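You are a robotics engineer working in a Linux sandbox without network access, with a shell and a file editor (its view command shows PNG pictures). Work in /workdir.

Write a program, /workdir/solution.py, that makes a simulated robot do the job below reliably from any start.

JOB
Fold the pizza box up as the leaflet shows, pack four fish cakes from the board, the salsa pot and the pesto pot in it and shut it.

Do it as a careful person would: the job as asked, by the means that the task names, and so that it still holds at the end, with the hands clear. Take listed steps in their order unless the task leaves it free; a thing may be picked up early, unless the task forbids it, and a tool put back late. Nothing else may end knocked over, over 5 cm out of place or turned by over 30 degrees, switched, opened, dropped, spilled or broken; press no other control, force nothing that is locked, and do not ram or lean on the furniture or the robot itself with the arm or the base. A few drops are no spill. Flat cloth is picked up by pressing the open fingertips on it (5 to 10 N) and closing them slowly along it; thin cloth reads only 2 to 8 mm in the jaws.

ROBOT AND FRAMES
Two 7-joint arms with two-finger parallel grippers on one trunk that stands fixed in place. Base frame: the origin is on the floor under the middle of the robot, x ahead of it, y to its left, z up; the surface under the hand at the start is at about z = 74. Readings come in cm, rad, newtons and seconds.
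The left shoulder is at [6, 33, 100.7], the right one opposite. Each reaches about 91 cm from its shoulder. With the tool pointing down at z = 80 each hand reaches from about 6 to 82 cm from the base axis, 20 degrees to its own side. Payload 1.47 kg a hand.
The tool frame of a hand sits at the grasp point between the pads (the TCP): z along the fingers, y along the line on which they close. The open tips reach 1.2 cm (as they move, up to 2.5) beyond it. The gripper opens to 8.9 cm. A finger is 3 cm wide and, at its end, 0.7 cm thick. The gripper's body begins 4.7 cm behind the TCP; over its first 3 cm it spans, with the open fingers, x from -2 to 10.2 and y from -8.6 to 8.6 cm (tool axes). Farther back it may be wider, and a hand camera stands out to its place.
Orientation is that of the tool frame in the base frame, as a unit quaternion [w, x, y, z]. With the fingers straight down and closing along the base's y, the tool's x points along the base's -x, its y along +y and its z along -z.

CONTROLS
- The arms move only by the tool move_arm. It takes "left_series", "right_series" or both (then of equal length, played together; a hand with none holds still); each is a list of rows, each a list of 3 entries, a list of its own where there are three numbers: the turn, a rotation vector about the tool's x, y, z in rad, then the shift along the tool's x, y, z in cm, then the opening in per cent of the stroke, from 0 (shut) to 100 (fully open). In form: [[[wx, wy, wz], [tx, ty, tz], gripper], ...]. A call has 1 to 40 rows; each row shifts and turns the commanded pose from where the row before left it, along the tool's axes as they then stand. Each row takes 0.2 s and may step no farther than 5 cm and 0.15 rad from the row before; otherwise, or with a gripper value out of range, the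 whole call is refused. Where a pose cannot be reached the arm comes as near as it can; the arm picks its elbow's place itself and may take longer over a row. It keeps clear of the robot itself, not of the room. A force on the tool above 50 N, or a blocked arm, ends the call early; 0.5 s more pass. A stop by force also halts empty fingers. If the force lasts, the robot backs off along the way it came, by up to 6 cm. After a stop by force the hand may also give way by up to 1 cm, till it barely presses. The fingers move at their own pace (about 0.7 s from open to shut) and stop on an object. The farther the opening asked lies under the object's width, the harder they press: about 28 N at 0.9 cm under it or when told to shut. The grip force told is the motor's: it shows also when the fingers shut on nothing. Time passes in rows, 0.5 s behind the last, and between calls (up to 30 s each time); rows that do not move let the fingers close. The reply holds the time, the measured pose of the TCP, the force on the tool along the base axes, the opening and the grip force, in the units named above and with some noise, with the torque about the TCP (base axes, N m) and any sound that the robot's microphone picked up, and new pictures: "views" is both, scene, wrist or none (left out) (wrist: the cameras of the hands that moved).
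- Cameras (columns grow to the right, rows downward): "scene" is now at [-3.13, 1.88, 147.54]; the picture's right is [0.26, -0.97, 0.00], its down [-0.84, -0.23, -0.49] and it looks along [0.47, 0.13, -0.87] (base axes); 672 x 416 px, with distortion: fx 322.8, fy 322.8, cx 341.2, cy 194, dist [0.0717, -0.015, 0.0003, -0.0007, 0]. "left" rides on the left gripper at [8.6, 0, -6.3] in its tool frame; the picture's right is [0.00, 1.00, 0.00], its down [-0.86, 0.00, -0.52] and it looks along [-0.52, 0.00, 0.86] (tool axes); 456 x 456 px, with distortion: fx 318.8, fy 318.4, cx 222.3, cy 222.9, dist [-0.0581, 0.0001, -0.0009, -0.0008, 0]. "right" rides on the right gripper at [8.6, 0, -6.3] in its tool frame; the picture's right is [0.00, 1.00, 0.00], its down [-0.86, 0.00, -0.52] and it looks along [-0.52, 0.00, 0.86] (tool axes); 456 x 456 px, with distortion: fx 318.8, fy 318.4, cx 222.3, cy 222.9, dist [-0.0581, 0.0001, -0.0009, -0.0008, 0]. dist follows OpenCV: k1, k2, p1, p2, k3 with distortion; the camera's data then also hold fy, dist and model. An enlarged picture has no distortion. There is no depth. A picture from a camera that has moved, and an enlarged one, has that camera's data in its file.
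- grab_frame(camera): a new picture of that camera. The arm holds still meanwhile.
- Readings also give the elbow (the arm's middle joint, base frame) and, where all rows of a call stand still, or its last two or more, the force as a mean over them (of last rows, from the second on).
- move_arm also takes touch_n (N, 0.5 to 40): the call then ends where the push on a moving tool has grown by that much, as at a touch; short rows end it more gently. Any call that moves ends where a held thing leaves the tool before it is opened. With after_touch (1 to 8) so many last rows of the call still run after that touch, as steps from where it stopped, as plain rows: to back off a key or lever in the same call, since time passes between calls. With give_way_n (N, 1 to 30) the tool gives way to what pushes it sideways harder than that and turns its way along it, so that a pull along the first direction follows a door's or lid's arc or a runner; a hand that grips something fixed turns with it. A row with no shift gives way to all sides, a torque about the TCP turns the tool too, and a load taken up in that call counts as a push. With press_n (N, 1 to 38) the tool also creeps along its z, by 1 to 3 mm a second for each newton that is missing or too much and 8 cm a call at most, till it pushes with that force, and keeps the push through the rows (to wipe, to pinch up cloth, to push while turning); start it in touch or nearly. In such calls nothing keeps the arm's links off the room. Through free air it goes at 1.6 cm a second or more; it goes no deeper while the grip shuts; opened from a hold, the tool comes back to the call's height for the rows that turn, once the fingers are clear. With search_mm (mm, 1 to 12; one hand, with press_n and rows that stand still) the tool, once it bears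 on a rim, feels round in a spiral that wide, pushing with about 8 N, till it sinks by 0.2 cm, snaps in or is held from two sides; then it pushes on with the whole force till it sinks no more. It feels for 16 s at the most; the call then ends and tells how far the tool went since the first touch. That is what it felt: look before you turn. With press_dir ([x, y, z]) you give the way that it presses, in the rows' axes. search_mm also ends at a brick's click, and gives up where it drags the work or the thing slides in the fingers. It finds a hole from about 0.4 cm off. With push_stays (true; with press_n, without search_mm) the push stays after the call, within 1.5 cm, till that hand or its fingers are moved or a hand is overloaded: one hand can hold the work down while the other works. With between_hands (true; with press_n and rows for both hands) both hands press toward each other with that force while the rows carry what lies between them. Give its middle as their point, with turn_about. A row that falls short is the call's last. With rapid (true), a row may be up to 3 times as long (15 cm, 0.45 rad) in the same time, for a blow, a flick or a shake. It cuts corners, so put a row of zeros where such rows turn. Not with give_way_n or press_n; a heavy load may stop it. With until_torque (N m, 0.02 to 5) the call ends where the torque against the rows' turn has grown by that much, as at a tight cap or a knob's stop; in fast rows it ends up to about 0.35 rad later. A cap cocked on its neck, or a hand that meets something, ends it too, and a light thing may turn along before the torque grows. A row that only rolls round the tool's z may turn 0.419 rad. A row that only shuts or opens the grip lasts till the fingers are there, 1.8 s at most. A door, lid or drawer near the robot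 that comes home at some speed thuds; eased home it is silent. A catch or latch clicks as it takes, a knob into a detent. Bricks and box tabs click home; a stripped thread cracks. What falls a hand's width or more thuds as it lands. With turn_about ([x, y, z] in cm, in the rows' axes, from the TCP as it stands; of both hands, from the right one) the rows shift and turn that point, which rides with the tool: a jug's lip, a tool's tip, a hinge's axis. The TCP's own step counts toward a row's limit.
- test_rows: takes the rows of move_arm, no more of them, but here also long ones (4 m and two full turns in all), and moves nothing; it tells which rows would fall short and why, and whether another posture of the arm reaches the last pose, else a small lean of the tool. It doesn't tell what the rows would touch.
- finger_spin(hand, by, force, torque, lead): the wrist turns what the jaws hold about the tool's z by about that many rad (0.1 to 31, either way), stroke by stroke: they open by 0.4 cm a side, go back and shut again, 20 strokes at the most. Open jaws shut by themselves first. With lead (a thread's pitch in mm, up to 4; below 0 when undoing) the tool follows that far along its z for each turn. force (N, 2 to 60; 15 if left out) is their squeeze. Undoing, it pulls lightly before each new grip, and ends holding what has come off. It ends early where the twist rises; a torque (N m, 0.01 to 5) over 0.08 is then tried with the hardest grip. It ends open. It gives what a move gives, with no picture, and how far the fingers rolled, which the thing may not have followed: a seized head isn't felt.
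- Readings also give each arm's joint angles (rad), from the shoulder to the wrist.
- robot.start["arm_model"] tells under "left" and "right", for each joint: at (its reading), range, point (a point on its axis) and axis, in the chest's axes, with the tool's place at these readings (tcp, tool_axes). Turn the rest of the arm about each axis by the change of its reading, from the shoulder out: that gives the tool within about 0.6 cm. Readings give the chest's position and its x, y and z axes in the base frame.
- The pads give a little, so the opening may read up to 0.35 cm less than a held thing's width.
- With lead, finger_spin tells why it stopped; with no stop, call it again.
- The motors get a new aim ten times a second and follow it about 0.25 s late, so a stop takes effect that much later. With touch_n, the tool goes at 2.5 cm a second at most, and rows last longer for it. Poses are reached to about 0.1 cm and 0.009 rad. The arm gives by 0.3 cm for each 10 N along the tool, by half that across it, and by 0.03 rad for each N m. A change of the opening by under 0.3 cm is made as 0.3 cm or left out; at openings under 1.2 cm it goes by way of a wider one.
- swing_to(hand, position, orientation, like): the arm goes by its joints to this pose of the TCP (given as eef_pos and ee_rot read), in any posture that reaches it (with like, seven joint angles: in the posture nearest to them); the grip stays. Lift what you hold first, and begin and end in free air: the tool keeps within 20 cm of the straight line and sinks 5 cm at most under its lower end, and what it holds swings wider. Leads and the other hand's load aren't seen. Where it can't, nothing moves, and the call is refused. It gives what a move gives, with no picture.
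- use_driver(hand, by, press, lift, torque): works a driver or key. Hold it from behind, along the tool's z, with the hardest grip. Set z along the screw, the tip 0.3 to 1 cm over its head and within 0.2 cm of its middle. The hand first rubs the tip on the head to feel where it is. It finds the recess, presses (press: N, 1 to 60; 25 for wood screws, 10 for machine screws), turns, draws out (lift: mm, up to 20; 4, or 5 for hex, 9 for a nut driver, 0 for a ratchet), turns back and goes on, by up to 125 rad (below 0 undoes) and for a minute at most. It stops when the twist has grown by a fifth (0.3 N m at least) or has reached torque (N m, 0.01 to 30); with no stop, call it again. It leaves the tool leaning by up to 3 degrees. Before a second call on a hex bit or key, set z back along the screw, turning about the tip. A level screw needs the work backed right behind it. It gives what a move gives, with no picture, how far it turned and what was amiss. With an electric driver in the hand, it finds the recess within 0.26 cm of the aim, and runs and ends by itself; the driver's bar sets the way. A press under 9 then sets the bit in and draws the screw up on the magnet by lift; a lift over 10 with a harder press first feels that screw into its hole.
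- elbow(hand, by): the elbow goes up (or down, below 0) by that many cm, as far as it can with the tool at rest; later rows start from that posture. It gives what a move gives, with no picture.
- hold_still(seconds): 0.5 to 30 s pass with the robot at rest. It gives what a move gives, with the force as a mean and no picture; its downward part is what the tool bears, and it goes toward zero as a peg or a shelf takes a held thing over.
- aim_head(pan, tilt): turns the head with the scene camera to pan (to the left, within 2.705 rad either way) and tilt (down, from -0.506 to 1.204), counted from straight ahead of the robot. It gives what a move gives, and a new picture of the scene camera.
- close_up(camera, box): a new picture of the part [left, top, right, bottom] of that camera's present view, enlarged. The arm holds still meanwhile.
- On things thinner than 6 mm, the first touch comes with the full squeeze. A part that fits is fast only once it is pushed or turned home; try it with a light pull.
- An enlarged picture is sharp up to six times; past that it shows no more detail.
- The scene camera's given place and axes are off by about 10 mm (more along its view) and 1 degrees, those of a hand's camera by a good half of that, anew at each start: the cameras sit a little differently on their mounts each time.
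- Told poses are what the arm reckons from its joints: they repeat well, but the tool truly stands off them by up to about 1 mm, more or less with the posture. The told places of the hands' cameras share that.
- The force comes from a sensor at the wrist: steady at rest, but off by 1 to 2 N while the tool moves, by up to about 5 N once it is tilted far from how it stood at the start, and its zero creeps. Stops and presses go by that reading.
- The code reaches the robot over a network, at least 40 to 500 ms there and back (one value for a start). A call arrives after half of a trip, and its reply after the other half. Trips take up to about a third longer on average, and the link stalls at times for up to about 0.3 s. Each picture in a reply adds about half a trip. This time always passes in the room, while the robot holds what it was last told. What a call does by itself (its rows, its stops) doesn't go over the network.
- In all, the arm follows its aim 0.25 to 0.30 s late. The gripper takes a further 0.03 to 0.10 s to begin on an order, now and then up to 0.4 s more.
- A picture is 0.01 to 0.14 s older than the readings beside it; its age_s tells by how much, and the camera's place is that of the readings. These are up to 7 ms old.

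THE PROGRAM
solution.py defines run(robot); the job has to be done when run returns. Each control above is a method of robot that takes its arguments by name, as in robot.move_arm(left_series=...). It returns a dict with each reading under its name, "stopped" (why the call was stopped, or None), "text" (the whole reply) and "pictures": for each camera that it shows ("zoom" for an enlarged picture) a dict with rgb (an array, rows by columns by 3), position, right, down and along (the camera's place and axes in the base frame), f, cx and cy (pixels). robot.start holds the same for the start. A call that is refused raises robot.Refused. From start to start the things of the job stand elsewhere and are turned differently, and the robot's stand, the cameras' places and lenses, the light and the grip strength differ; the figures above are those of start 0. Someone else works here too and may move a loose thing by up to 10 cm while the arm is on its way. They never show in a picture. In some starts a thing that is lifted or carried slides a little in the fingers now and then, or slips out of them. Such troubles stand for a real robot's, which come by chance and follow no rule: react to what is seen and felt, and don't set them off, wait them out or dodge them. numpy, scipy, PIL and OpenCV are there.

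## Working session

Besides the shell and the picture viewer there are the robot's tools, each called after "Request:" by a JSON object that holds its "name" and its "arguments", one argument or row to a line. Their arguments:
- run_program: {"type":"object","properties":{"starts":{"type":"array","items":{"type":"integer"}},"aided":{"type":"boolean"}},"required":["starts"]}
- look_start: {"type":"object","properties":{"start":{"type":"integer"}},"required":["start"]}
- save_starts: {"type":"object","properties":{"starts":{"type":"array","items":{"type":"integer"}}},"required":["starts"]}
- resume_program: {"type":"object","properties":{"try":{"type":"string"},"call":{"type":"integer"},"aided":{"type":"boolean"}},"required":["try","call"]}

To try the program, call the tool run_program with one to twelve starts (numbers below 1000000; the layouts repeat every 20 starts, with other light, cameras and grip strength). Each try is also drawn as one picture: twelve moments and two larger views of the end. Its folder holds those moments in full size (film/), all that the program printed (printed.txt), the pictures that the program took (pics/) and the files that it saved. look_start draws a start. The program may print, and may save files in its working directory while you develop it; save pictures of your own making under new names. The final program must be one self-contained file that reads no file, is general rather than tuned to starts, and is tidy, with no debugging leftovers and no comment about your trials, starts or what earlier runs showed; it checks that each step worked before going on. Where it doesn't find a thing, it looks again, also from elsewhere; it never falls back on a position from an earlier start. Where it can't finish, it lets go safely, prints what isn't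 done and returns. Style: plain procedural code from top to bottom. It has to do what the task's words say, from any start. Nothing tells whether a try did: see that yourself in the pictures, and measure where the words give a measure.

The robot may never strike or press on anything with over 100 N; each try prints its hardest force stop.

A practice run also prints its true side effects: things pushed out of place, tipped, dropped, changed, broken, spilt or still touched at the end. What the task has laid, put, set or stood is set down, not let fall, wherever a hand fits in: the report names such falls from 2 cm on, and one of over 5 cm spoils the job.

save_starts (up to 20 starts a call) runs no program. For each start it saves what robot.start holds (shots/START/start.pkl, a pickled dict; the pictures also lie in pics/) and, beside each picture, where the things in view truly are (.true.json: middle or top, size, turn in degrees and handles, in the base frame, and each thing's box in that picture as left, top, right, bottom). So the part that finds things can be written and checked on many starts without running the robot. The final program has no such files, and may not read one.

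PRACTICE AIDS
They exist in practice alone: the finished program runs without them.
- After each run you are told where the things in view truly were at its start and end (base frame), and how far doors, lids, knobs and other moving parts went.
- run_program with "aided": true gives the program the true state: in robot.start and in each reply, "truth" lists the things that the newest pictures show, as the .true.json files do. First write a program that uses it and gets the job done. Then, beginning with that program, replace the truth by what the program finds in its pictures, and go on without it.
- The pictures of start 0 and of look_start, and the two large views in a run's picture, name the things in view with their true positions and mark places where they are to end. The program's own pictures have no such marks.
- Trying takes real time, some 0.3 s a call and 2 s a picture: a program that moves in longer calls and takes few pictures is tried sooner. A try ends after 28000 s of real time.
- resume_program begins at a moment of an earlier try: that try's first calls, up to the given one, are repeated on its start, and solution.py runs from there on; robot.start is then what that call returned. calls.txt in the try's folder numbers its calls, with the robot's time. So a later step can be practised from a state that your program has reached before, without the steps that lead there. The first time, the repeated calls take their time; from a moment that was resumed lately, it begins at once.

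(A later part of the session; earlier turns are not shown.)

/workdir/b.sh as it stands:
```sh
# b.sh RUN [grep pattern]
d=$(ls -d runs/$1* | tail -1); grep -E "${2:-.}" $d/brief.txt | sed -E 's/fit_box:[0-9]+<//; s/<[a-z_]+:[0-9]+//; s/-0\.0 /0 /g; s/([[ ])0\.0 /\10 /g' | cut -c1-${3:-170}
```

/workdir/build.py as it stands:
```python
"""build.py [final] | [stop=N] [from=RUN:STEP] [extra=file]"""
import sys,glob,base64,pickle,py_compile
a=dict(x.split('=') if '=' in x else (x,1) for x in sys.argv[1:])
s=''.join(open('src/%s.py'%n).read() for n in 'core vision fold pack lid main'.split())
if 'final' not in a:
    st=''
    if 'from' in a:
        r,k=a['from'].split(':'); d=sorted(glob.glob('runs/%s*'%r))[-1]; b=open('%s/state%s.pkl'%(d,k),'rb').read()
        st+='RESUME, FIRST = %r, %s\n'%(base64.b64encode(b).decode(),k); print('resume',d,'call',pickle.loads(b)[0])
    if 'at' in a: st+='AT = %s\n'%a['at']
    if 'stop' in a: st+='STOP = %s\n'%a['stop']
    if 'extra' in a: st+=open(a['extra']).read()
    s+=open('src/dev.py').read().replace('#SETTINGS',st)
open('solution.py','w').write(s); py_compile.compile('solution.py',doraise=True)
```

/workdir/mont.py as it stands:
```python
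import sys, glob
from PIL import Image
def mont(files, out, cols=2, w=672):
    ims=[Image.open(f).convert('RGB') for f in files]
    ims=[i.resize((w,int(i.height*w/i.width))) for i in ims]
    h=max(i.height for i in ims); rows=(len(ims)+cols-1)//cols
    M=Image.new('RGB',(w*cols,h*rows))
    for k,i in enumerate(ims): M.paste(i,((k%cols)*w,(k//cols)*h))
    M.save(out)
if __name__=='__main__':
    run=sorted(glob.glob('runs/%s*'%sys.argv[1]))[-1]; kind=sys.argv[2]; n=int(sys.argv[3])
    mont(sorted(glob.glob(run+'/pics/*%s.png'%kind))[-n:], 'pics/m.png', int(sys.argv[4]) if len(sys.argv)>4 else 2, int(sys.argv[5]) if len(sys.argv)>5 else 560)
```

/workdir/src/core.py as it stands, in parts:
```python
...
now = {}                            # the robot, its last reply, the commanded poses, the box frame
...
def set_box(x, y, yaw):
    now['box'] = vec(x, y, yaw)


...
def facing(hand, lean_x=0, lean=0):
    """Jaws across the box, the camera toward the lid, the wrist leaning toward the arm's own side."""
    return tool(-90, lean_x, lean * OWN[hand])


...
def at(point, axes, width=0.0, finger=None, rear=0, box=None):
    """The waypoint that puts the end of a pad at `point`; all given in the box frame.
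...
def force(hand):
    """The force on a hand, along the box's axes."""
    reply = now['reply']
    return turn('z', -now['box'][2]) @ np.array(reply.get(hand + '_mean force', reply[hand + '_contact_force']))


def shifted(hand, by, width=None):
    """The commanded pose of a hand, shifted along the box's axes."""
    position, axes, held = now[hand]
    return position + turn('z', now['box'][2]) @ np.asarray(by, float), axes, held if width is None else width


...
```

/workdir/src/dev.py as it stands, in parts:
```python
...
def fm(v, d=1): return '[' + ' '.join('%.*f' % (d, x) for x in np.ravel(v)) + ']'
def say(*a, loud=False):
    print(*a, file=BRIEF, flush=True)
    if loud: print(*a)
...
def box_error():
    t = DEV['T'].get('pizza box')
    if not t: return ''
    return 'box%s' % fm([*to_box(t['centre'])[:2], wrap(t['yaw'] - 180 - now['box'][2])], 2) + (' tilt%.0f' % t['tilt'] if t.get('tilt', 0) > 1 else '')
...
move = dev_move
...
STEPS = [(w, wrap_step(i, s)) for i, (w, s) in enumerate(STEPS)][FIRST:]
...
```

Request:
{"name": "run_program", "arguments": {
  "starts": [1,2,4,14],
  "aided": true
}}

```text
start 1: the program ran to its end; ended at 224 s after 123 calls; force stops 0; side effects: none; picture: runs/065_start1/film.png
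truly, at the start (base frame, cm): pizza box middle [47.9, -19.7, 74.1], turned -159.0 degrees; fish cake middle [48.1, 16.7, 76.2], turned -106.0 degrees; pizza box inside top [47.9, -19.9, 74.3], turned -159.0 degrees; fish cake middle [36.8, 12.7, 76.2], turned -156.0 degrees; fish cake middle [40.6, 20.4, 76.2], turned -56.0 degrees; fish cake middle [44.3, 9.0, 76.2], turned 154.0 degrees; salsa pot middle [52.1, 24.8, 76.5], turned -26.0 degrees; pesto pot middle [44.5, 28.5, 76.5], turned -6.0 degrees; pizza box front wall middle [43.6, -8.4, 74.1], turned to -0.0 degrees (shut 90.0, open 0.0); pizza box wall top middle [42.7, -5.9, 74.1], turned to -0.0 degrees (shut 90.0, open 0.0); pizza box inner wall middle [41.7, -3.4, 74.1], turned to 0.0 degrees (shut 90.0, open 0.0); pizza box right front ear middle [32.3, -12.5, 74.1], turned to -0.0 degrees (shut 90.0, open 0.0); pizza box left front ear middle [54.8, -4.0, 74.1], turned to -0.0 degrees (shut 90.0, open 0.0); pizza box right side middle [36.6, -24.0, 74.1], turned to 0.0 degrees (shut 90.0, open 0.0); pizza box left side middle [59.2, -15.5, 74.1], turned to 0.0 degrees (shut 90.0, open 0.0); board middle [44.4, 18.7, 74.6], turned -26.0 degrees
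truly, at the end (base frame, cm): pizza box middle [37.6, -18.7, 74.2], turned -180.0 degrees; fish cake middle [48.1, 16.7, 76.2], turned -106.0 degrees; pizza box inside top [37.6, -18.9, 74.3], turned -180.0 degrees; fish cake middle [36.8, 12.7, 76.2], turned -156.0 degrees; fish cake middle [40.6, 20.4, 76.2], turned -56.0 degrees; fish cake middle [44.3, 9.0, 76.2], turned 154.0 degrees; pesto pot middle [44.5, 28.5, 76.5], turned -6.0 degrees; pizza box inner wall middle [37.5, -8.4, 79.4], turned to 53.0 degrees (shut 90.0, open 0.0); pizza box wall top middle [37.5, -6.1, 78.2], turned to 53.8 degrees (shut 90.0, open 0.0); pizza box front wall middle [37.5, -7.5, 76.0], turned to 51.1 degrees (shut 90.0, open 0.0); pizza box left front ear middle [44.4, -9.1, 76.7], turned to 85.1 degrees (shut 90.0, open 0.0); pizza box right front ear middle [30.5, -9.1, 76.8], turned to 82.5 degrees (shut 90.0, open 0.0); pizza box back wall middle [37.7, -30.8, 74.2], turned to 0.0 degrees (shut 90.0, open 0.0); pizza box right back ear middle [27.6, -30.8, 76.5], turned to -3.8 degrees (shut 90.0, open 0.0); pizza box left back ear middle [48.1, -30.6, 76.5], turned to -13.7 degrees (shut 90.0, open 0.0); pizza box left side middle [47.3, -18.7, 76.6], turned to 87.2 degrees (shut 90.0, open 0.0)
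truly, parts that move: pizza box front wall turns from 90 (shut) to 0 (open) degrees: -0 at the start, -0 to 91.7 on the way, 51.1 at the end; pizza box wall top turns from 90 (shut) to 0 (open) degrees: -0 at the start, -0 to 97.5 on the way, 53.8 at the end; pizza box inner wall turns from 90 (shut) to 0 (open) degrees: 0 at the start, -1.5 to 101 on the way, 53 at the end; pizza box right front ear turns from 90 (shut) to 0 (open) degrees: -0 at the start, -16.8 to 151 on the way, 82.5 at the end; pizza box left front ear turns from 90 (shut) to 0 (open) degrees: -0 at the start, -33.7 to 150.1 on the way, 85.1 at the end; pizza box right side turns from 90 (shut) to 0 (open) degrees: 0 at the start, 0 to 142.2 on the way, 84.1 at the end; pizza box left side turns from 90 (shut) to 0 (open) degrees: 0 at the start, 0 to 148.1 on the way, 87.2 at the end; pizza box right lid wing turns from 90 (shut) to 0 (open) degrees: 0 at the start, 0 to 0.1 on the way, 0.1 at the end
  ! 112 roll_inner_wall:822 stopped in row 9 (left hand): the held thing left the tool; the commanded pose is now the measured one
FAILED at 118 roll_inner_wall box[0.18 0.65 -0.33] fw=51 iw=53 lbe=-14 lfe=85 ls=86 rbe=-4 rfe=83 rs=90 wt=54
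Stopped: the tabs did not click into their slots. Not done: roll the inner wall into its slots; fold the back ears in; fold the back wall up; fold the wings and the flap in; pack the box; shut the box
t224 123 fw=51 iw=53 lbe=-14 lfe=85 ls=87 rbe=-4 rfe=82 rs=84 wt=54

start 2: the program ran to its end; ended at 107 s after 57 calls; force stops 2, the hardest at 73 N; side effects: none; picture: runs/065_start2/film.png
truly, at the start (base frame, cm): pizza box middle [55.9, -12.5, 74.1], turned 175.0 degrees; fish cake middle [54.3, 30.0, 76.2], turned -49.0 degrees; pizza box inside top [55.8, -12.7, 74.3], turned 175.0 degrees; fish cake middle [58.6, 22.7, 76.2], turned -149.0 degrees; fish cake middle [51.4, 18.4, 76.2], turned -99.0 degrees; fish cake middle [47.0, 25.8, 76.2], turned 1.0 degrees; salsa pot middle [49.7, 37.8, 76.5], turned 31.0 degrees; pesto pot middle [42.4, 33.5, 76.5], turned 51.0 degrees; pizza box right side middle [43.8, -11.4, 74.1], turned to 0.0 degrees (shut 90.0, open 0.0); pizza box right front ear middle [45.0, 0.8, 74.1], turned to -0.0 degrees (shut 90.0, open 0.0); pizza box front wall middle [57.0, -0.5, 74.1], turned to -0.0 degrees (shut 90.0, open 0.0); pizza box wall top middle [57.2, 2.2, 74.1], turned to -0.0 degrees (shut 90.0, open 0.0); pizza box inner wall middle [57.5, 4.9, 74.1], turned to 0.0 degrees (shut 90.0, open 0.0); pizza box right back ear middle [42.8, -23.4, 74.1], turned to 0.0 degrees (shut 90.0, open 0.0); pizza box back wall middle [54.7, -24.5, 74.1], turned to -0.0 degrees (shut 90.0, open 0.0); board middle [50.5, 28.1, 74.6], turned 31.0 degrees
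truly, at the end (base frame, cm): pizza box middle [48.6, -15.1, 74.2], turned 178.0 degrees; fish cake middle [54.3, 30.0, 76.2], turned -49.0 degrees; pizza box inside top [48.6, -15.3, 74.3], turned 178.0 degrees; fish cake middle [58.6, 22.7, 76.2], turned -149.0 degrees; fish cake middle [51.4, 18.4, 76.2], turned -99.0 degrees; fish cake middle [47.0, 25.8, 76.2], turned 1.0 degrees; salsa pot middle [49.7, 37.8, 76.5], turned 31.0 degrees; pesto pot middle [42.4, 33.5, 76.5], turned 51.0 degrees; pizza box right side middle [36.6, -14.8, 74.2], turned to 0.0 degrees (shut 90.0, open 0.0); pizza box back wall middle [48.3, -27.2, 74.2], turned to -0.0 degrees (shut 90.0, open 0.0); pizza box right back ear middle [36.2, -26.8, 74.2], turned to 0.0 degrees (shut 90.0, open 0.0); pizza box front wall middle [49.0, -3.1, 74.2], turned to 0.0 degrees (shut 90.0, open 0.0); pizza box left side middle [60.7, -15.5, 74.2], turned to 0.0 degrees (shut 90.0, open 0.0); pizza box right front ear middle [36.9, -2.6, 74.2], turned to 0.0 degrees (shut 90.0, open 0.0); pizza box wall top middle [49.0, -0.3, 74.2], turned to 0.1 degrees (shut 90.0, open 0.0); pizza box left back ear middle [60.3, -27.5, 74.2], turned to 0.0 degrees (shut 90.0, open 0.0)
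truly, parts that move: pizza box right side turns from 90 (shut) to 0 (open) degrees: 0 at the start, 0 to 0 on the way, 0 at the end; pizza box right front ear turns from 90 (shut) to 0 (open) degrees: -0 at the start, -0 to -0 on the way, 0 at the end; pizza box front wall turns from 90 (shut) to 0 (open) degrees: -0 at the start, -0 to -0 on the way, 0 at the end; pizza box wall top turns from 90 (shut) to 0 (open) degrees: -0 at the start, -0 to 0.1 on the way, 0.1 at the end; pizza box inner wall turns from 90 (shut) to 0 (open) degrees: 0 at the start, 0 to 0 on the way, -0 at the end; pizza box right back ear turns from 90 (shut) to 0 (open) degrees: 0 at the start, 0 to 0 on the way, 0 at the end; pizza box back wall turns from 90 (shut) to 0 (open) degrees: -0 at the start, -0 to -0 on the way, -0 at the end; pizza box lid flap turns from 90 (shut) to 0 (open) degrees: 0 at the start, 0 to 0 on the way, 0 at the end
  ! 52 fold_panel:761<fold_sides:790 stopped in row 2 (right hand): the force on the tool passed its limit at 54 N (the readings are from after the stop) (hand on the other arm); the comm
FAILED at 52 fold_sides box[-0.35 -0.41 -0.85] 
  ! 55 rise:263<let_go:1070 left hand out of reach, approached as far as the arm can: row 4 (row 4: the arm would meet the other arm; short by 3.9 cm and 0.0 rad)
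The left hand could not be raised: a pose is out of reach
  ! 57 rise:263<let_go:1070 stopped in row 3 (left hand): the force on the tool passed its limit at 73 N (the readings are from after the stop) (hand on the other arm); the comma
The right hand could not be raised: stopped in row 3 (left hand): the force on the tool passed its limit at 73 N (the readings are from after the stop) (hand on the other arm); the commanded pose is now the measured one
Stopped: stopped in row 2 (right hand): the force on the tool passed its limit at 54 N (the readings are from after the stop) (hand on the other arm); the commanded pose is now the measured one. Not done: fold the side walls up; fold the front ears in; fold the front wall up; roll the inner wall into its slots; fold the back ears in; fold the back wall up; fold the wings and the flap in; pack the box; shut the box
t107 57

start 4: the program ran to its end; ended at 168 s after 83 calls; force stops 1, the hardest at 54 N; side effects: none; picture: runs/065_start4/film.png
truly, at the start (base frame, cm): pizza box middle [50.4, -31.0, 74.1], turned -177.0 degrees; fish cake middle [55.0, 1.9, 76.2], turned -167.0 degrees; pizza box inside top [50.4, -31.2, 74.3], turned -177.0 degrees; fish cake middle [61.7, -3.2, 76.2], turned 143.0 degrees; fish cake middle [60.2, 8.7, 76.2], turned -67.0 degrees; fish cake middle [66.9, 3.6, 76.2], turned -117.0 degrees; salsa pot middle [72.4, 10.8, 76.5], turned -37.0 degrees; pesto pot middle [65.7, 15.8, 76.5], turned -17.0 degrees; pizza box back wall middle [51.0, -43.1, 74.1], turned to -0.0 degrees (shut 90.0, open 0.0); pizza box right side middle [38.3, -31.7, 74.1], turned to 0.0 degrees (shut 90.0, open 0.0); pizza box left side middle [62.4, -30.3, 74.1], turned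 to 0.0 degrees (shut 90.0, open 0.0); pizza box front wall middle [49.7, -18.9, 74.1], turned to -0.0 degrees (shut 90.0, open 0.0); pizza box right back ear middle [39.0, -43.7, 74.1], turned to 0.0 degrees (shut 90.0, open 0.0); pizza box wall top middle [49.6, -16.2, 74.1], turned to -0.0 degrees (shut 90.0, open 0.0); pizza box left back ear middle [63.1, -42.4, 74.1], turned to 0.0 degrees (shut 90.0, open 0.0); pizza box right front ear middle [37.7, -19.4, 74.1], turned to -0.0 degrees (shut 90.0, open 0.0)
truly, at the end (base frame, cm): pizza box middle [54.0, -30.9, 74.2], turned -178.0 degrees; fish cake middle [55.0, 1.9, 76.2], turned -167.0 degrees; pizza box inside top [54.0, -31.1, 74.3], turned -178.0 degrees; fish cake middle [61.7, -3.2, 76.2], turned 143.0 degrees; fish cake middle [60.2, 8.7, 76.2], turned -67.0 degrees; fish cake middle [66.9, 3.6, 76.2], turned -117.0 degrees; salsa pot middle [72.4, 10.8, 76.5], turned -37.0 degrees; pesto pot middle [65.7, 15.8, 76.5], turned -17.0 degrees; pizza box right front ear middle [45.8, -22.0, 77.5], turned to 91.9 degrees (shut 90.0, open 0.0); pizza box right side middle [43.4, -31.3, 76.4], turned to 68.9 degrees (shut 90.0, open 0.0); pizza box front wall middle [53.5, -18.9, 74.2], turned to -0.6 degrees (shut 90.0, open 0.0); pizza box right back ear middle [43.7, -43.3, 76.3], turned to -5.3 degrees (shut 90.0, open 0.0); pizza box back wall middle [54.4, -43.0, 74.2], turned to 0.1 degrees (shut 90.0, open 0.0); pizza box wall top middle [53.4, -16.1, 74.2], turned to 0.7 degrees (shut 90.0, open 0.0); pizza box left back ear middle [64.7, -42.5, 76.5], turned to -11.2 degrees (shut 90.0, open 0.0); pizza box left side middle [63.7, -30.6, 76.6], turned to 87.0 degrees (shut 90.0, open 0.0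)
truly, parts that move: pizza box back wall turns from 90 (shut) to 0 (open) degrees: -0 at the start, -0 to 6.4 on the way, 0.1 at the end; pizza box right side turns from 90 (shut) to 0 (open) degrees: 0 at the start, 0 to 144.8 on the way, 68.9 at the end; pizza box left side turns from 90 (shut) to 0 (open) degrees: 0 at the start, 0 to 147.1 on the way, 87 at the end; pizza box front wall turns from 90 (shut) to 0 (open) degrees: -0 at the start, -0.6 to 0.3 on the way, -0.6 at the end; pizza box right back ear turns from 90 (shut) to 0 (open) degrees: 0 at the start, -24 to 0 on the way, -5.3 at the end; pizza box wall top turns from 90 (shut) to 0 (open) degrees: -0 at the start, -0 to 1.1 on the way, 0.7 at the end; pizza box left back ear turns from 90 (shut) to 0 (open) degrees: 0 at the start, -29.4 to 0 on the way, -11.2 at the end; pizza box right front ear turns from 90 (shut) to 0 (open) degrees: -0 at the start, -24.1 to 165.4 on the way, 91.9 at the end
  ! 78 fold_ear:782<fold_front_ears:797 stopped in row 10 (right hand): the force on the tool passed its limit at 54 N (the readings are from after the stop); the commanded pose is now the m
FAILED at 78 fold_front_ears box[1.96 0.13 1.22] tilt11 bw=6 lbe=-13 lfe=-13 ls=93 rfe=105 rs=63
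  ! 81 rise:263<let_go:1070 left hand out of reach, approached as far as the arm can: row 3 (row 3: the arm would meet the other arm; short by 0.5 cm and 0.0 rad)
The left hand could not be raised: a pose is out of reach
Stopped: stopped in row 10 (right hand): the force on the tool passed its limit at 54 N (the readings are from after the stop); the commanded pose is now the measured one. Not done: fold the front ears in; fold the front wall up; roll the inner wall into its slots; fold the back ears in; fold the back wall up; fold the wings and the flap in; pack the box; shut the box
t168 83 lbe=-11 lfe=-13 ls=87 rbe=-5 rfe=92 rs=69

start 14: the program ran to its end; ended at 658 s after 305 calls; force stops 0; side effects: none; picture: runs/065_start14/film.png
truly, at the start (base frame, cm): pizza box middle [47.9, -25.5, 74.1], turned 153.0 degrees; fish cake middle [51.5, 6.7, 76.2], turned -153.0 degrees; pizza box inside top [47.9, -25.7, 74.3], turned 153.0 degrees; fish cake middle [49.0, 14.7, 76.2], turned -103.0 degrees; fish cake middle [43.2, 4.2, 76.2], turned 107.0 degrees; fish cake middle [40.8, 12.2, 76.2], turned 157.0 degrees; salsa pot middle [60.1, 9.3, 76.5], turned -73.0 degrees; pesto pot middle [57.6, 17.3, 76.5], turned -53.0 degrees; board middle [50.4, 10.7, 74.6], turned -73.0 degrees; pizza box right side middle [37.2, -20.1, 74.1], turned to 0.0 degrees (shut 90.0, open 0.0); pizza box right front ear middle [42.7, -9.2, 74.1], turned to -0.0 degrees (shut 90.0, open 0.0); pizza box front wall middle [53.4, -14.7, 74.1], turned to -0.0 degrees (shut 90.0, open 0.0); pizza box wall top middle [54.6, -12.3, 74.1], turned to -0.0 degrees (shut 90.0, open 0.0); pizza box inner wall middle [55.8, -9.9, 74.1], turned to 0.0 degrees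 (shut 90.0, open 0.0); pizza box right back ear middle [31.8, -30.9, 74.1], turned to 0.0 degrees (shut 90.0, open 0.0); pizza box back wall middle [42.5, -36.3, 74.1], turned to -0.0 degrees (shut 90.0, open 0.0)
truly, at the end (base frame, cm): pizza box middle [46.1, -16.2, 74.1], turned 179.0 degrees; pesto pot middle [42.6, -11.1, 75.6], turned -53.0 degrees; pizza box wall top middle [46.3, -6.9, 79.0], turned to 81.0 degrees (shut 90.0, open 0.0); board middle [50.4, 10.7, 74.6], turned -73.0 degrees; pizza box front wall middle [46.3, -6.6, 76.6], turned to 89.5 degrees (shut 90.0, open 0.0); pizza box inner wall middle [46.3, -7.3, 76.7], turned to 98.1 degrees (shut 90.0, open 0.0); pizza box lid flap middle [46.3, -7.7, 77.0], turned to 86.9 degrees (shut 90.0, open 0.0); pizza box back wall middle [45.9, -26.0, 76.6], turned to 87.4 degrees (shut 90.0, open 0.0); pizza box right front ear middle [39.6, -6.8, 76.5], turned to 89.6 degrees (shut 90.0, open 0.0); pizza box left back ear middle [52.9, -25.7, 76.6], turned to 89.5 degrees (shut 90.0, open 0.0); pizza box lid middle [46.1, -17.0, 78.9], turned to 92.7 degrees (shut 90.0, open 0.0); pizza box right lid wing middle [37.1, -16.5, 77.1], turned to 95.3 degrees (shut 90.0, open 0.0); pizza box left lid wing middle [55.3, -16.8, 77.1], turned to 90.5 degrees (shut 90.0, open 0.0); pizza box right side middle [36.5, -16.1, 76.6], turned to 91.5 degrees (shut 90.0, open 0.0); pizza box left side middle [55.8, -16.4, 76.6], turned to 89.2 degrees (shut 90.0, open 0.0); box leaflet middle [78.8, -33.3, 87.3], turned -96.0 degrees
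truly, parts that move: pizza box right side turns from 90 (shut) to 0 (open) degrees: 0 at the start, 0 to 144.4 on the way, 91.5 at the end; pizza box right front ear turns from 90 (shut) to 0 (open) degrees: -0 at the start, -23.1 to 153.7 on the way, 89.6 at the end; pizza box front wall turns from 90 (shut) to 0 (open) degrees: -0 at the start, -0 to 91.4 on the way, 89.5 at the end; pizza box wall top turns from 90 (shut) to 0 (open) degrees: -0 at the start, -0 to 92.8 on the way, 81 at the end; pizza box inner wall turns from 90 (shut) to 0 (open) degrees: 0 at the start, -0.9 to 109.6 on the way, 98.1 at the end; pizza box right back ear turns from 90 (shut) to 0 (open) degrees: 0 at the start, -23.1 to 160.3 on the way, 89.5 at the end; pizza box back wall turns from 90 (shut) to 0 (open) degrees: -0 at the start, -0 to 90.6 on the way, 87.4 at the end; pizza box lid turns from 90 (shut) to 0 (open) degrees: 0 at the start, -0.7 to 92.7 on the way, 92.7 at the end
  ! 298 shut_lid:1046 stopped in row 6 (right hand): the held thing left the tool; the commanded pose is now the measured one
The box is folded, packed and shut.
t657 305 bw=87 fw=90 iw=98 l=93 lbe=90 lf=87 lfe=90 llw=90 ls=89 rbe=90 rfe=90 rlw=96 rs=92 wt=81
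```

```bash
cd /workdir; sed -i 's|runs/\$1\*|runs/$1*|' b.sh; echo "--- 1"; sh b.sh 065_start1/ . 170 | grep -A14 'step 4'; echo "--- 2";  sh b.sh 065_start2 . 170 | grep -A40 'done 0' | cut -c1-150
```

```text
--- 1
--- 2
== done 0 t40 [49.2 -14.6 -1.2] box[-0.05 -0.13 -0.85] 
== step 1 fold_sides call 21
22 t44 press_down:652 L[-4.0 1.5 8.8] F[0 -0.4 0.0] w0.0 g21.8 R[12.6 -1.6 9.1] F[-0.5 -0.1 -0.3] w0.0 g18.3 
   fit 23 look:536 [49.2 -14.6 -1.2] share 1.00/169 box[-0.05 -0.14 -0.85] 
24 t47 press_down:656 L[-3.9 1.3 0.7] F[-2.4 1.7 9.7] w0.0 g23.0 
25 t49 bear:215 L[-3.9 1.3 0.7] F[-4.9 5.1 21.0] w0.0 g22.0 
26 t50 bear:215 L[-3.9 1.3 0.7] F[-0.7 -1.0 25.1] w0.0 g21.9 
27 t52 bear:215 L[-3.9 1.3 0.7] F[-2.3 2.5 31.5] w0.0 g22.2 
   fit 28 look:536 [49.3 -14.7 -1.2] share 1.00/167 box[-0.06 -0.11 -0.85] 
29 t54 fold_panel:732 R[12.0 -1.4 8.5] F[-0.3 0 -0.3] w7.2 g0.0 
30 t57 fold_panel:735 R[12.0 -1.5 0.4] F[-0.4 0 -0.2] w7.2 g0.0 
31 t58 fold_panel:736 R[10.3 -1.4 0.6] F[1.4 -0.3 2.4] w7.2 g1.4 
32 t60 bear:215 L[-4.0 1.4 0.7] F[-2.2 2.3 31.6] w0.0 g22.1 R[9.6 -1.4 0.6] F[1.5 0 2.4] w7.2 g1.7 
33 t62 bear:215 L[-4.0 1.4 0.7] F[-3.0 3.2 33.5] w0.0 g21.9 R[8.4 -1.4 0.6] F[1.4 -0.2 2.6] w7.2 g1.5 
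34 t64 bear:215 L[-4.0 1.4 0.7] F[-3.0 3.1 33.5] w0.0 g22.0 R[7.3 -1.4 0.6] F[1.6 0 3.4] w7.2 g1.5 
35 t65 bear:215 L[-4.0 1.4 0.7] F[-2.4 2.5 31.9] w0.0 g22.3 R[6.1 -1.4 0.6] F[1.1 -0.1 1.9] w7.2 g0.8 
36 t67 bear:215 L[-4.0 1.4 0.7] F[-3.0 3.2 33.6] w0.0 g22.1 R[5.0 -1.4 0.6] F[0.8 -0.4 1.7] w7.2 g1.2 
37 t70 fold_panel:740 R[3.7 -1.4 3.5] F[-0.2 0 -0.4] w7.2 g0.1 
38 t71 fold_panel:743 R[6.0 -1.4 1.9] F[-0.2 0 -0.3] w7.2 g0.0 
39 t74 fold_panel:735 R[6.1 -1.5 0.6] F[-0.1 -1.1 3.0] w7.2 g0.7 
40 t76 fold_panel:736 R[4.1 -1.4 0.6] F[1.8 -0.3 2.5] w7.2 g1.6 
41 t77 bear:215 L[-4.0 1.4 0.7] F[-2.9 3.0 33.3] w0.0 g21.8 R[3.5 -1.4 0.6] F[1.8 -0.2 3.0] w7.2 g1.3 
  ! hands -0.3 apart in call 42 bear:215
42 t79 bear:215 L[-3.9 1.4 0.7] F[-2.9 3.0 33.3] w0.0 g21.6 R[2.3 -1.4 0.6] F[1.7 -0.6 3.1] w7.2 g1.3 
  ! hands -0.8 apart in call 43 bear:215
43 t80 bear:215 L[-3.9 1.4 0.7] F[-2.9 3.0 33.3] w0.0 g22.2 R[1.0 -1.4 0.6] F[1.2 -0.1 2.2] w7.2 g1.0 
  ! hands -1.4 apart in call 44 bear:215
44 t82 bear:215 L[-3.9 1.4 0.7] F[-2.9 2.9 33.4] w0.0 g22.2 R[-0.2 -1.5 0.6] F[0.7 -0.6 1.8] w7.2 g0.4 
  ! hands -1.3 apart in call 45 bear:215
45 t84 bear:215 L[-3.9 1.4 0.7] F[-6.2 4.7 32.9] w0.0 g21.9 R[-0.9 -1.5 0.7] F[12.2 0.6 -0.4] w7.2 g1.1 
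  ! hands -1.7 apart in call 46 fold_panel:740
46 t87 fold_panel:740 R[-2.2 -1.6 3.3] F[14.6 0.9 -8.6] w7.2 g0.1 
  ! hands -1.6 apart in call 47 fold_panel:743
47 t88 fold_panel:743 R[0.1 -1.5 1.9] F[-0.2 -0.2 0.0] w7.2 g0.0 
  ! hands -1.6 apart in call 48 fold_panel:746
48 t91 fold_panel:746 R[-2.5 -1.5 3.2] F[2.5 0.2 -1.7] w7.2 g0.1 
  ! hands -1.5 apart in call 49 fold_panel:754
49 t93 fold_panel:754 R[-3.1 -1.5 3.8] F[12.5 1.6 -9.5] w3.0 g0.0 
  ! hands -1.6 apart in call 50 fold_panel:759
50 t96 fold_panel:759 R[-4.7 -1.7 3.8] F[26.2 -4.1 13.9] w2.5 g0.1 
  ! hands -2.3 apart in call 51 fold_panel:761grep: runs/065_start1/state4.pkl/brief.txt: Not a directory
```

```bash
cd /workdir && echo "--- 4";  sh b.sh 065_start4 . 170 | grep -A14 'step 2'; echo '--- 14'; sh b.sh 065_start14 . 170 | grep -A13 'step 4'; sh b.sh 065_start14 '!|done' 150
```

```text
--- 4
== step 2 fold_front_ears call 68
69 t143 press_down:652 L[-14.0 14.0 9.7] F[0.1 0.2 -0.3] w0.0 g21.3 R[0 -5.5 8.6] F[0.2 0.6 -0.1] w0.0 g21.2 
   fit 70 look:536 [52.0 -31.2 0.8] share 1.00/127 box[0.02 -0.19 0.23] fs=86(0/0) ffe=-14(0/0) fbe=-14(0/0) ns=103(23/23) nfe=-12(7/7) nbe=-12(7/7)
71 t146 press_down:656 R[0.1 -5.6 0.7] F[-6.2 1.8 17.3] w0.0 g21.9 
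72 t148 bear:215 R[0.1 -5.6 0.7] F[-4.1 1.6 23.7] w0.0 g22.0 
73 t149 bear:215 R[0.1 -5.6 0.6] F[-2.3 0 30.5] w0.0 g21.7 
   fit 74 look:536 [52.1 -31.3 0.8] share 0.90/105 box[0.06 -0.14 0.22] fs=86(0/0) ffe=-14(0/0) fbe=-14(0/0) ns=104(23/23) nfe=-12(6/6) nbe=-12(7/7)
75 t151 fold_ear:776 L[-15.1 13.1 8.7] F[0.1 0.1 0.0] w0.0 g21.1 
76 t155 fold_ear:778 L[-9.9 7.2 0.7] F[0.2 0.1 0.1] w4.3 g0.1 rfe=165 rs=84
77 t157 fold_ear:779 L[-8.8 7.2 0.6] F[0.1 1.0 -0.9] w2.2 g0.1 rs=78
78 t160 fold_ear:782 L[-6.4 7.4 6.0] F[-0.5 1.0 -1.1] w7.3 g14.0 bw=6 ls=93 rbe=-1 rfe=105 rs=63
  ! 78 fold_ear:782 stopped in row 10 (right hand): the force on the tool passed its limit at 54 N (the readings are from after the stop); the commanded pose is now the m
FAILED at 78 fold_front_ears box[1.96 0.13 1.22] tilt11 bw=6 lbe=-13 lfe=-13 ls=93 rfe=105 rs=63
ion.py", line 797, in fold_front_ears
    fold_ear('left', -1, 1)
--- 14
== step 4 roll_inner_wall call 114
   fit 115 look:536 [47.3 -24.2 -2.0] share 0.99/162 box[0.01 -0.13 -0.03] fs=85(18/18) ffe=83(0/0) fbe=-14(0/0) ns=119(26/26) nfe=83(0/0) nbe=-18(7/7) fw=33(6/6)
116 t234 roll_inner_wall:818 L[-0.1 21.0 3.7] F[-0.3 -0.2 0.7] w0.0 g20.1 
117 t238 roll_inner_wall:819 L[-0.1 10.6 5.8] F[0 2.6 1.7] w5.0 g0.0 fw=91 iw=5 lfe=91 ls=84 rfe=91 rs=85 wt=13
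118 t241 roll_inner_wall:821 L[-0.1 7.7 4.1] F[-3.0 4.5 10.7] w5.2 g4.1 iw=14 lfe=103 rfe=103 wt=66
119 t244 roll_inner_wall:822 L[-0.2 8.2 1.2] F[0.2 1.0 4.6] w3.0 g2.6 fw=89 iw=58 lfe=90 ls=90 rfe=90 rs=90 wt=93
120 t247 roll_inner_wall:823 L[-0.2 9.2 1.4] F[1.6 -1.4 -5.3] w1.0 g20.1 iw=110 wt=70
121 t249 roll_inner_wall:825 L[-0.2 9.2 1.5] F[-0.2 -0.4 0.3] w3.0 g0.0 iw=106 wt=73
122 t250 roll_inner_wall:826 L[-0.2 9.1 6.0] F[-0.5 -0.3 0.0] w0.0 g20.2 
123 t252 roll_inner_wall:827 L[-0.2 9.0 5.1] F[-2.2 0.4 9.8] w0.0 g22.1 iw=98 wt=81
  ! 123 roll_inner_wall:827 heard: click, click
124 t254 roll_inner_wall:828 L[-0.1 9.1 8.0] F[-0.1 -0.2 0.3] w0.0 g19.7 
== done 4 t254 [47.3 -24.2 -2.0] box[0.01 -0.13 -0.03] fw=90 iw=98 lbe=-12 lfe=90 ls=89 rbe=-9 rfe=90 rs=89 wt=81
== step 5 fold_back_ears call 124
== done 0 t55 [47.8 -24.3 -1.2] box[0.04 -0.22 0.17] 
== done 1 t164 [47.4 -24.0 -1.9] box[-0.20 -0.19 -0.08] lbe=-12 lfe=-12 ls=87 rbe=-9 rfe=-9 rs=85
== done 2 t196 [47.4 -24.0 -2.3] box[-0.04 -0.17 0.25] lbe=-12 lfe=83 ls=87 rbe=-9 rfe=86 rs=86
== done 3 t232 [47.3 -24.0 -2.0] box[0.03 -0.28 -0.01] fw=28 lbe=-12 lfe=85 ls=86 rbe=-9 rfe=85 rs=86 wt=7
  ! 123 roll_inner_wall:827 heard: click, click
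== done 4 t254 [47.3 -24.2 -2.0] box[0.01 -0.13 -0.03] fw=90 iw=98 lbe=-12 lfe=90 ls=89 rbe=-9 rfe=90 rs=89 wt=81
== done 5 t293 [46.1 -16.6 -0.2] box[0.00 -0.15 0.19] fw=90 iw=99 lbe=90 lfe=90 ls=89 rbe=93 rfe=90 rs=92 wt=81
== done 6 t333 [46.1 -16.6 -0.1] box[0.01 -1.98 0.06] tilt36 fw=90 iw=98 lbe=90 lfe=90 ls=89 rbe=93 rfe=90 rs=92 wt=81
== done 7 t493 [46.1 -16.6 -0.0] box[-0.04 0.23 -0.96] bw=36 fw=90 iw=98 lbe=89 lf=58 lfe=90 llw=90 ls=89 rbe=92 rfe=90 rlw=96 rs=92 wt=81
== done 8 t600 [46.1 -16.4 -0.5] box[-0.05 -0.04 -0.46] bw=36 fw=90 iw=98 lbe=89 lf=58 lfe=90 llw=90 ls=89 rbe=92 rfe=90 rlw=96 rs=92 wt=81
  ! 298 shut_lid:1046 stopped in row 6 (right hand): the held thing left the tool; the commanded pose is now the measured one
== done 9 t657 [46.1 -15.9 -1.0] box[0.01 -0.31 -0.01] bw=87 fw=90 iw=98 l=93 lbe=90 lf=87 lfe=90 llw=90 ls=89 rbe=90 rfe=90 rlw=96 rs=92 wt=81
```

```bash
cd /workdir && sed -i 's|ls -d runs/\$1\* . tail -1|ls -d runs/$1 runs/$1_* 2>/dev/null \| head -1|' b.sh; cat b.sh | tail -1 | cut -c1-80; sh b.sh 065_start1 . 170 | grep -A13 'step 4'; sh b.sh 065_start1 'done' 170; sh b.sh 065_start2 . 200 | head -24;  sh b.sh 065_start14 'fold_panel:7(35|36|40) ' 120
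```

```text
d=$(ls -d runs/$1 runs/$1_* 2>/dev/null | head -1); grep -E "${2:-.}" $d/brief.t
== step 4 roll_inner_wall call 107
   fit 108 look:536 [37.6 -19.4 0.3] share 0.97/151 box[0.17 -0.25 -0.33] fs=86(21/21) ffe=83(0/0) fbe=-14(0/0) ns=137(26/26) nfe=83(0/0) nbe=-18(6/6) fw=33(5/6)
109 t199 roll_inner_wall:818 L[0.1 21.1 3.4] F[-0.3 -0.1 -0.2] w0.0 g22.5 
110 t202 roll_inner_wall:819 L[0.1 10.7 5.5] F[-1.1 1.4 0.8] w5.0 g0.0 fw=89 iw=5 lfe=89 rfe=89 rs=82 wt=17
111 t206 roll_inner_wall:821 L[0.1 7.6 4.0] F[-3.8 3.3 13.3] w5.2 g5.3 fw=92 iw=18 lfe=107 rfe=106 rs=84 wt=65
112 t208 roll_inner_wall:822 L[0.2 8.1 1.0] F[-0.2 -0.3 0.7] w2.9 g2.3 iw=56 lfe=90 rfe=90 rs=90 wt=97
  ! 112 roll_inner_wall:822 stopped in row 9 (left hand): the held thing left the tool; the commanded pose is now the measured one
113 t209 roll_inner_wall:822 L[0.1 8.3 1.0] F[0.2 -2.0 1.8] w2.8 g1.8 
114 t212 roll_inner_wall:823 L[0.1 9.4 1.6] F[-0.5 -0.3 0.0] w1.4 g22.7 bw=2 fw=89 iw=101 wt=72
115 t214 roll_inner_wall:825 L[0.1 9.3 1.7] F[-0.1 -0.9 0.3] w3.0 g0.8 bw=-0 fw=88 iw=85
116 t215 roll_inner_wall:826 L[0 9.3 6.0] F[-0.4 -0.3 0.7] w0.0 g22.8 fw=51 iw=55 lfe=85 rfe=83 wt=56
117 t217 roll_inner_wall:827 L[0.1 8.9 5.1] F[-2.3 -2.3 10.4] w0.0 g21.7 fw=53 iw=65 lfe=88 rfe=88
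118 t218 roll_inner_wall:828 L[0 9.3 7.9] F[-0.3 -0.1 -0.2] w0.0 g22.3 fw=51 iw=53 lfe=85 rfe=83 wt=54
FAILED at 118 roll_inner_wall box[0.18 0.65 -0.33] fw=51 iw=53 lbe=-14 lfe=85 ls=86 rbe=-4 rfe=83 rs=90 wt=54
== done 0 t49 [38.0 -19.6 1.0] box[0.20 -0.23 0.05] 
== done 1 t135 [37.7 -19.3 0.6] box[0.09 -0.35 -1.56] lbe=-14 lfe=-14 ls=87 rbe=-4 rfe=-4 rs=84
== done 2 t161 [37.7 -19.3 -0.2] box[0.06 -0.31 0.18] lbe=-14 lfe=82 ls=87 rbe=-4 rfe=82 rs=84
== done 3 t196 [37.6 -19.3 0.1] box[0.15 -0.26 -0.06] fw=26 lbe=-14 lfe=84 ls=86 rbe=-4 rfe=82 rs=84 wt=11
== step 0 lay_out call 0
1 t7 survey:622 L[36.0 45.9 24.7] F[0.3 -0.1 0.0] w8.9 g0.0 R[36.1 -52.0 24.9] F[-0.1 0.4 0.1] w8.9 g0.1 
2 t9 survey:624 L[36.0 45.9 24.7] F[0.1 -0.1 0.2] w8.9 g0.1 R[36.0 -52.0 24.9] F[-0.4 0 -0.1] w8.9 g0.0 
   fit 2 survey:625 [55.3 -11.6 -4.6] share 1.00/255 box[0.68 -0.84 -0.37] 
3 t13 press_down:652 L[0.1 10.0 8.7] F[-0.3 0.1 -0.1] w0.0 g22.7 R[2.0 -28.0 8.9] F[-0.2 0 -0.5] w0.0 g21.9 
   fit 4 look:536 [55.2 -11.7 -4.6] share 1.00/199 box[0.72 -0.77 -0.36] 
5 t16 press_down:656 L[0.2 10.0 0.7] F[-2.1 0.9 6.5] w0.0 g21.9 R[2.0 -28.0 0.7] F[-2.8 -0.2 6.3] w0.0 g22.3 
6 t17 bear:215 L[0.2 10.0 0.7] F[-3.0 1.6 10.7] w0.0 g22.1 R[2.0 -28.0 0.7] F[-2.0 0.5 10.9] w0.0 g21.8 
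7 t19 bear:215 L[0.2 10.0 0.7] F[-0.1 -0.7 12.5] w0.0 g22.0 R[2.0 -28.0 0.7] F[-1.8 0.7 14.4] w0.0 g21.8 
   fit 8 look:536 [55.3 -11.7 -4.7] share 0.99/170 box[0.66 -0.75 -0.34] 
9 t22 drag_blank:671 L[-8.0 7.0 0.7] F[4.3 1.8 12.6] w0.0 g23.0 R[-3.1 -30.8 0.7] F[4.5 0.5 12.8] w0.0 g22.0 
10 t24 rise:263 L[0.1 9.9 8.0] F[-0.1 -0.1 0.1] w0.0 g23.0 R[2.0 -27.9 8.1] F[-0.4 -0.2 -0.4] w0.0 g22.4 
11 t26 calibrate:680 L[0.1 11.9 22.5] F[-0.3 0 0.4] w8.9 g0.0 R[0 -28.0 24.2] F[-0.8 0 0.4] w8.9 g0.0 
   fit 12 look:536 [48.5 -13.9 -0.9] share 1.00/238 box[0.58 -0.77 -1.11] 
15 t30 calibrate:685 L[0.1 37.9 23.9] F[-0.1 0.1 0.0] w8.9 g0.1 R[2.0 -10.0 24.1] F[-0.4 0.1 -0.3] w8.9 g0.1 
17 t34 calibrate:685 L[0.1 37.9 23.9] F[-0.1 -0.2 0.1] w8.9 g0.0 R[0.1 4.1 24.1] F[-0.2 0 -0.3] w8.9 g0.0 
19 t40 calibrate:687 R[0 -34.0 22.2] F[-0.2 -0.1 -0.6] w8.9 g0.0 
   fit 20 calibrate:689 [49.2 -14.6 -1.2] share 1.00/806 box[-0.05 -0.13 -0.85] 
== done 0 t40 [49.2 -14.6 -1.2] box[-0.05 -0.13 -0.85] 
== step 1 fold_sides call 21
22 t44 press_down:652 L[-4.0 1.5 8.8] F[0 -0.4 0.0] w0.0 g21.8 R[12.6 -1.6 9.1] F[-0.5 -0.1 -0.3] w0.0 g18.3 
   fit 23 look:536 [49.2 -14.6 -1.2] share 1.00/169 box[-0.05 -0.14 -0.85] 
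24 t47 press_down:656 L[-3.9 1.3 0.7] F[-2.4 1.7 9.7] w0.0 g23.0 
25 t49 bear:215 L[-3.9 1.3 0.7] F[-4.9 5.1 21.0] w0.0 g22.0 
```

```bash
cd /workdir && python3 - <<'E'
import re,numpy as np
from scipy.spatial.transform import Rotation as R
def blk(run,n):
    t=open('runs/%s/log.txt'%run).read(); return re.split(r'^# ',t,flags=re.M)[n]
for n in (111,112,113,114):
    b=blk('065_start1',n); print(n,[l for l in b.split('\n') if 'right_contact' in l or 'right_eef' in l])
for n in (75,76,77,78):
    b=blk('065_start4',n); q=eval(re.search(r'left_ee_rot: (\[.*\])',b).group(1)); print(n,R.from_quat(q[1:]+q[:1]).as_matrix()[:,2].round(2),[l for l in b.split('\n') if 'right_contact' in l or 'left_contact' in l or 'left_ft' in l or 'left_elb' in l or 'left_joint' in l])
E
ls runs/065_start4/film | tr '\n' ' '; python3 mont.py 065_start4 zoom 1 1 672
```

```text
111 ['right_eef_pos: [37.66, -25.57, 77.0]', 'right_contact_force: [-0.9, -3.0, 31.1]']
112 ['right_eef_pos: [37.65, -25.58, 77.07]', 'right_contact_force: [-1.2, 0.0, 3.6]']
113 ['right_eef_pos: [37.68, -25.55, 77.07]', 'right_contact_force: [-0.2, 1.2, 2.9]']
114 ['right_eef_pos: [37.71, -25.57, 77.14]', 'right_contact_force: [0.4, 1.2, 4.3]']
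75 [ 0.  0. -1.] ['left_contact_force: [0.1, 0.1, 0.0]', 'left_ft_torque: [-0.01, -0.01, 0.0]', 'left_joint angles: [0.885, 0.56, 0.178, 1.62, -0.12, 0.976, -0.454]', 'left_elbow: [17.9, 17.0, 122.81]', 'right_contact_force: [-2.1, -0.2, 30.1]']
76 [ 0. -0. -1.] ['left_contact_force: [0.2, 0.1, 0.1]', 'left_ft_torque: [-0.05, -0.07, 0.0]', 'left_joint angles: [0.923, 0.958, 0.134, 1.178, -0.131, 1.011, -0.485]', 'left_elbow: [21.69, 11.1, 113.29]', 'right_contact_force: [1.9, -3.2, 27.1]']
77 [ 0.  0. -1.] ['left_contact_force: [-0.2, 1.2, -1.2]', 'left_ft_torque: [0.01, -0.09, 0.01]', 'left_joint angles: [0.915, 0.984, 0.133, 1.127, -0.131, 1.035, -0.501]', 'left_elbow: [22.08, 11.0, 112.59]', 'right_contact_force: [1.7, -3.0, 27.1]']
78 [ 0.01  0.02 -1.  ] ['left_contact_force: [-0.5, 1.0, -1.1]', 'left_ft_torque: [0.08, 0.02, -0.06]', 'left_joint angles: [0.901, 0.998, 0.134, 0.962, -0.138, 1.201, -0.543]', 'left_elbow: [22.5, 11.1, 112.2]', 'right_contact_force: [0.6, 0.1, 2.5]']
00_0s.png 01_9s.png 02_27s.png 03_41s.png 04_48s.png 05_64s.png 06_78s.png 07_99s.png 08_112s.png 09_127s.png 10_155s.png 11_168s.png 
```

View /workdir/pics/m.png

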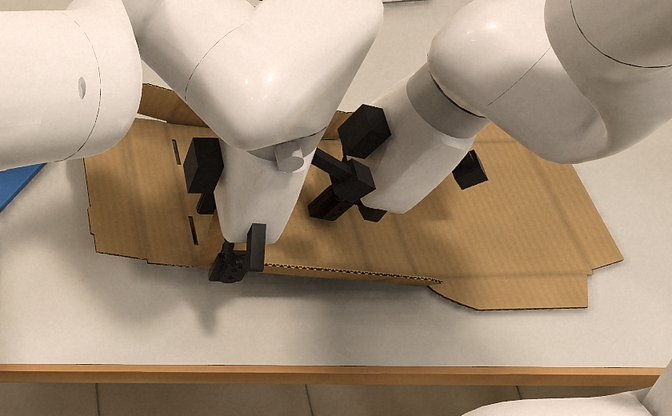

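```bash
cd /workdir && cat > x.py <<'E'
def probe():
    hand, side, end = 'left', -1, 1
    set_box(52.1,-31.3,0.8)
    now['right']=shifted('right',(0,0,-0.9))
    def pose(x, y, width, z=0.9):
        return at((side * x, end * y, z), facing(hand, 0), width, (-side, 0, 0))
    move({hand:[pose(15,13,0,2),pose(14.5,13,0),pose(13,13,0.3)]},step=1.6,settle=2)
    for p in ((11.5,13,.6),(10,13,1),(8.8,12.65,2.5),(7.6,12.3,4),(7.2,10.8,5),(7.2,8.5,5),(7.6,7.2,4.4)):
        move({hand:[pose(*p)]},step=1.6,settle=1); say(box_error(), fm(force('right')))
    raise SystemExit
STEPS[2]=('p',probe)
E
python3 build.py from=065_start4:2 at=75 extra=x.py
```

```text
resume runs/065_start4 call 68
```

Request:
{"name": "resume_program", "arguments": {
  "try": "065_start4",
  "call": 75,
  "aided": true
}}

```text
start 4: the program ran to its end; ended at 162 s after 8 calls; force stops 0; side effects: cake box is still touched; cake box right front ear is still touched; picture: runs/066_start4/film.png
truly, at the start (base frame, cm): pizza box middle [50.4, -31.0, 74.1], turned -177.0 degrees; fish cake middle [55.0, 1.9, 76.2], turned -167.0 degrees; pizza box inside top [50.4, -31.2, 74.3], turned -177.0 degrees; fish cake middle [61.7, -3.2, 76.2], turned 143.0 degrees; fish cake middle [60.2, 8.7, 76.2], turned -67.0 degrees; fish cake middle [66.9, 3.6, 76.2], turned -117.0 degrees; salsa pot middle [72.4, 10.8, 76.5], turned -37.0 degrees; pesto pot middle [65.7, 15.8, 76.5], turned -17.0 degrees; pizza box back wall middle [51.0, -43.1, 74.1], turned to -0.0 degrees (shut 90.0, open 0.0); pizza box right side middle [38.3, -31.7, 74.1], turned to 0.0 degrees (shut 90.0, open 0.0); pizza box left side middle [62.4, -30.3, 74.1], turned to 0.0 degrees (shut 90.0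, open 0.0); pizza box front wall middle [49.7, -18.9, 74.1], turned to -0.0 degrees (shut 90.0, open 0.0); pizza box right back ear middle [39.0, -43.7, 74.1], turned to 0.0 degrees (shut 90.0, open 0.0); pizza box wall top middle [49.6, -16.2, 74.1], turned to -0.0 degrees (shut 90.0, open 0.0); pizza box left back ear middle [63.1, -42.4, 74.1], turned to 0.0 degrees (shut 90.0, open 0.0); pizza box right front ear middle [37.7, -19.4, 74.1], turned to -0.0 degrees (shut 90.0, open 0.0)
truly, at the end (base frame, cm): pizza box middle [52.2, -31.4, 74.1], turned -179.0 degrees; fish cake middle [55.0, 1.9, 76.2], turned -167.0 degrees; fish cake middle [61.7, -3.2, 76.2], turned 143.0 degrees; fish cake middle [60.2, 8.7, 76.2], turned -67.0 degrees; fish cake middle [66.9, 3.6, 76.2], turned -117.0 degrees; salsa pot middle [72.4, 10.8, 76.5], turned -37.0 degrees; pesto pot middle [65.7, 15.8, 76.5], turned -17.0 degrees; pizza box right front ear middle [43.5, -24.8, 76.7], turned to 152.2 degrees (shut 90.0, open 0.0); pizza box back wall middle [52.3, -43.5, 74.2], turned to 0.0 degrees (shut 90.0, open 0.0); pizza box right side middle [42.2, -31.6, 76.5], turned to 83.0 degrees (shut 90.0, open 0.0); pizza box front wall middle [52.0, -19.4, 74.2], turned to 0.0 degrees (shut 90.0, open 0.0); pizza box left side middle [62.0, -31.3, 76.6], turned to 86.9 degrees (shut 90.0, open 0.0); pizza box right back ear middle [42.0, -43.5, 76.5], turned to -9.0 degrees (shut 90.0, open 0.0); pizza box wall top middle [52.0, -16.6, 74.2], turned to 0.0 degrees (shut 90.0, open 0.0); pizza box inner wall middle [52.0, -13.9, 74.2], turned to -0.0 degrees (shut 90.0, open 0.0); pizza box lid middle [52.5, -55.1, 74.2], turned to -0.0 degrees (shut 90.0, open 0.0)
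truly, parts that move: pizza box back wall turns from 90 (shut) to 0 (open) degrees: -0 at the start, -0 to -0 on the way, 0 at the end; pizza box right side turns from 90 (shut) to 0 (open) degrees: 0 at the start, 0 to 144.8 on the way, 83 at the end; pizza box left side turns from 90 (shut) to 0 (open) degrees: 0 at the start, 0 to 147.1 on the way, 86.9 at the end; pizza box front wall turns from 90 (shut) to 0 (open) degrees: -0 at the start, -0 to -0 on the way, 0 at the end; pizza box right back ear turns from 90 (shut) to 0 (open) degrees: 0 at the start, -24 to 0 on the way, -9 at the end; pizza box wall top turns from 90 (shut) to 0 (open) degrees: -0 at the start, -0 to -0 on the way, 0 at the end; pizza box left back ear turns from 90 (shut) to 0 (open) degrees: 0 at the start, -29.4 to 0 on the way, -12.8 at the end; pizza box right front ear turns from 90 (shut) to 0 (open) degrees: -0 at the start, -24.1 to 152.3 on the way, 152.2 at the end
t162 83 lbe=-13 lfe=-13 ls=87 rbe=-9 rfe=152 rs=83
```

```bash
cd /workdir && sh b.sh 066 . 170
```

```text
== step 2 probe call 75
76 t153 probe:1205 L[-13.2 12.9 1.0] F[0.1 0.1 0.0] w0.4 g0.0 lbe=-13 lfe=-13 ls=87 rbe=-9 rfe=-9 rs=86
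77 t155 probe:1207 L[-11.9 12.9 1.0] F[-0.5 -0.1 -0.2] w0.6 g0.1 rfe=-3
box[0.10 -0.10 0.20] [-2.0 0 30.3]
78 t156 probe:1207 L[-10.6 12.9 0.9] F[-1.5 0.5 -0.1] w1.0 g0.1 rfe=18 rs=90
box[0.10 -0.10 0.20] [-1.9 0 30.2]
79 t157 probe:1207 L[-10.1 12.6 1.0] F[-1.3 0.5 -0.2] w2.4 g0.1 rfe=40
box[0.10 -0.10 0.20] [-2.1 -0.2 29.9]
80 t158 probe:1207 L[-9.6 12.2 1.0] F[-1.0 0.6 -0.1] w4.0 g0.0 rfe=62
box[0.10 -0.10 0.20] [-2.2 0 30.5]
81 t160 probe:1207 L[-9.7 10.7 1.0] F[0.7 1.2 0.5] w5.0 g0.9 rfe=92 rs=88
box[0.10 -0.10 0.20] [-1.6 -0.2 30.1]
82 t161 probe:1207 L[-9.8 8.5 1.0] F[0.4 0.7 0.2] w5.0 g0.6 rfe=136 rs=86
box[0.10 -0.10 0.20] [-1.7 -0.2 30.0]
83 t162 probe:1207 L[-9.9 7.2 1.0] F[0.4 0.4 0.2] w4.5 g0.5 rfe=152 rs=83
box[0.10 -0.10 0.20] [-1.7 -0.2 30.4]
```

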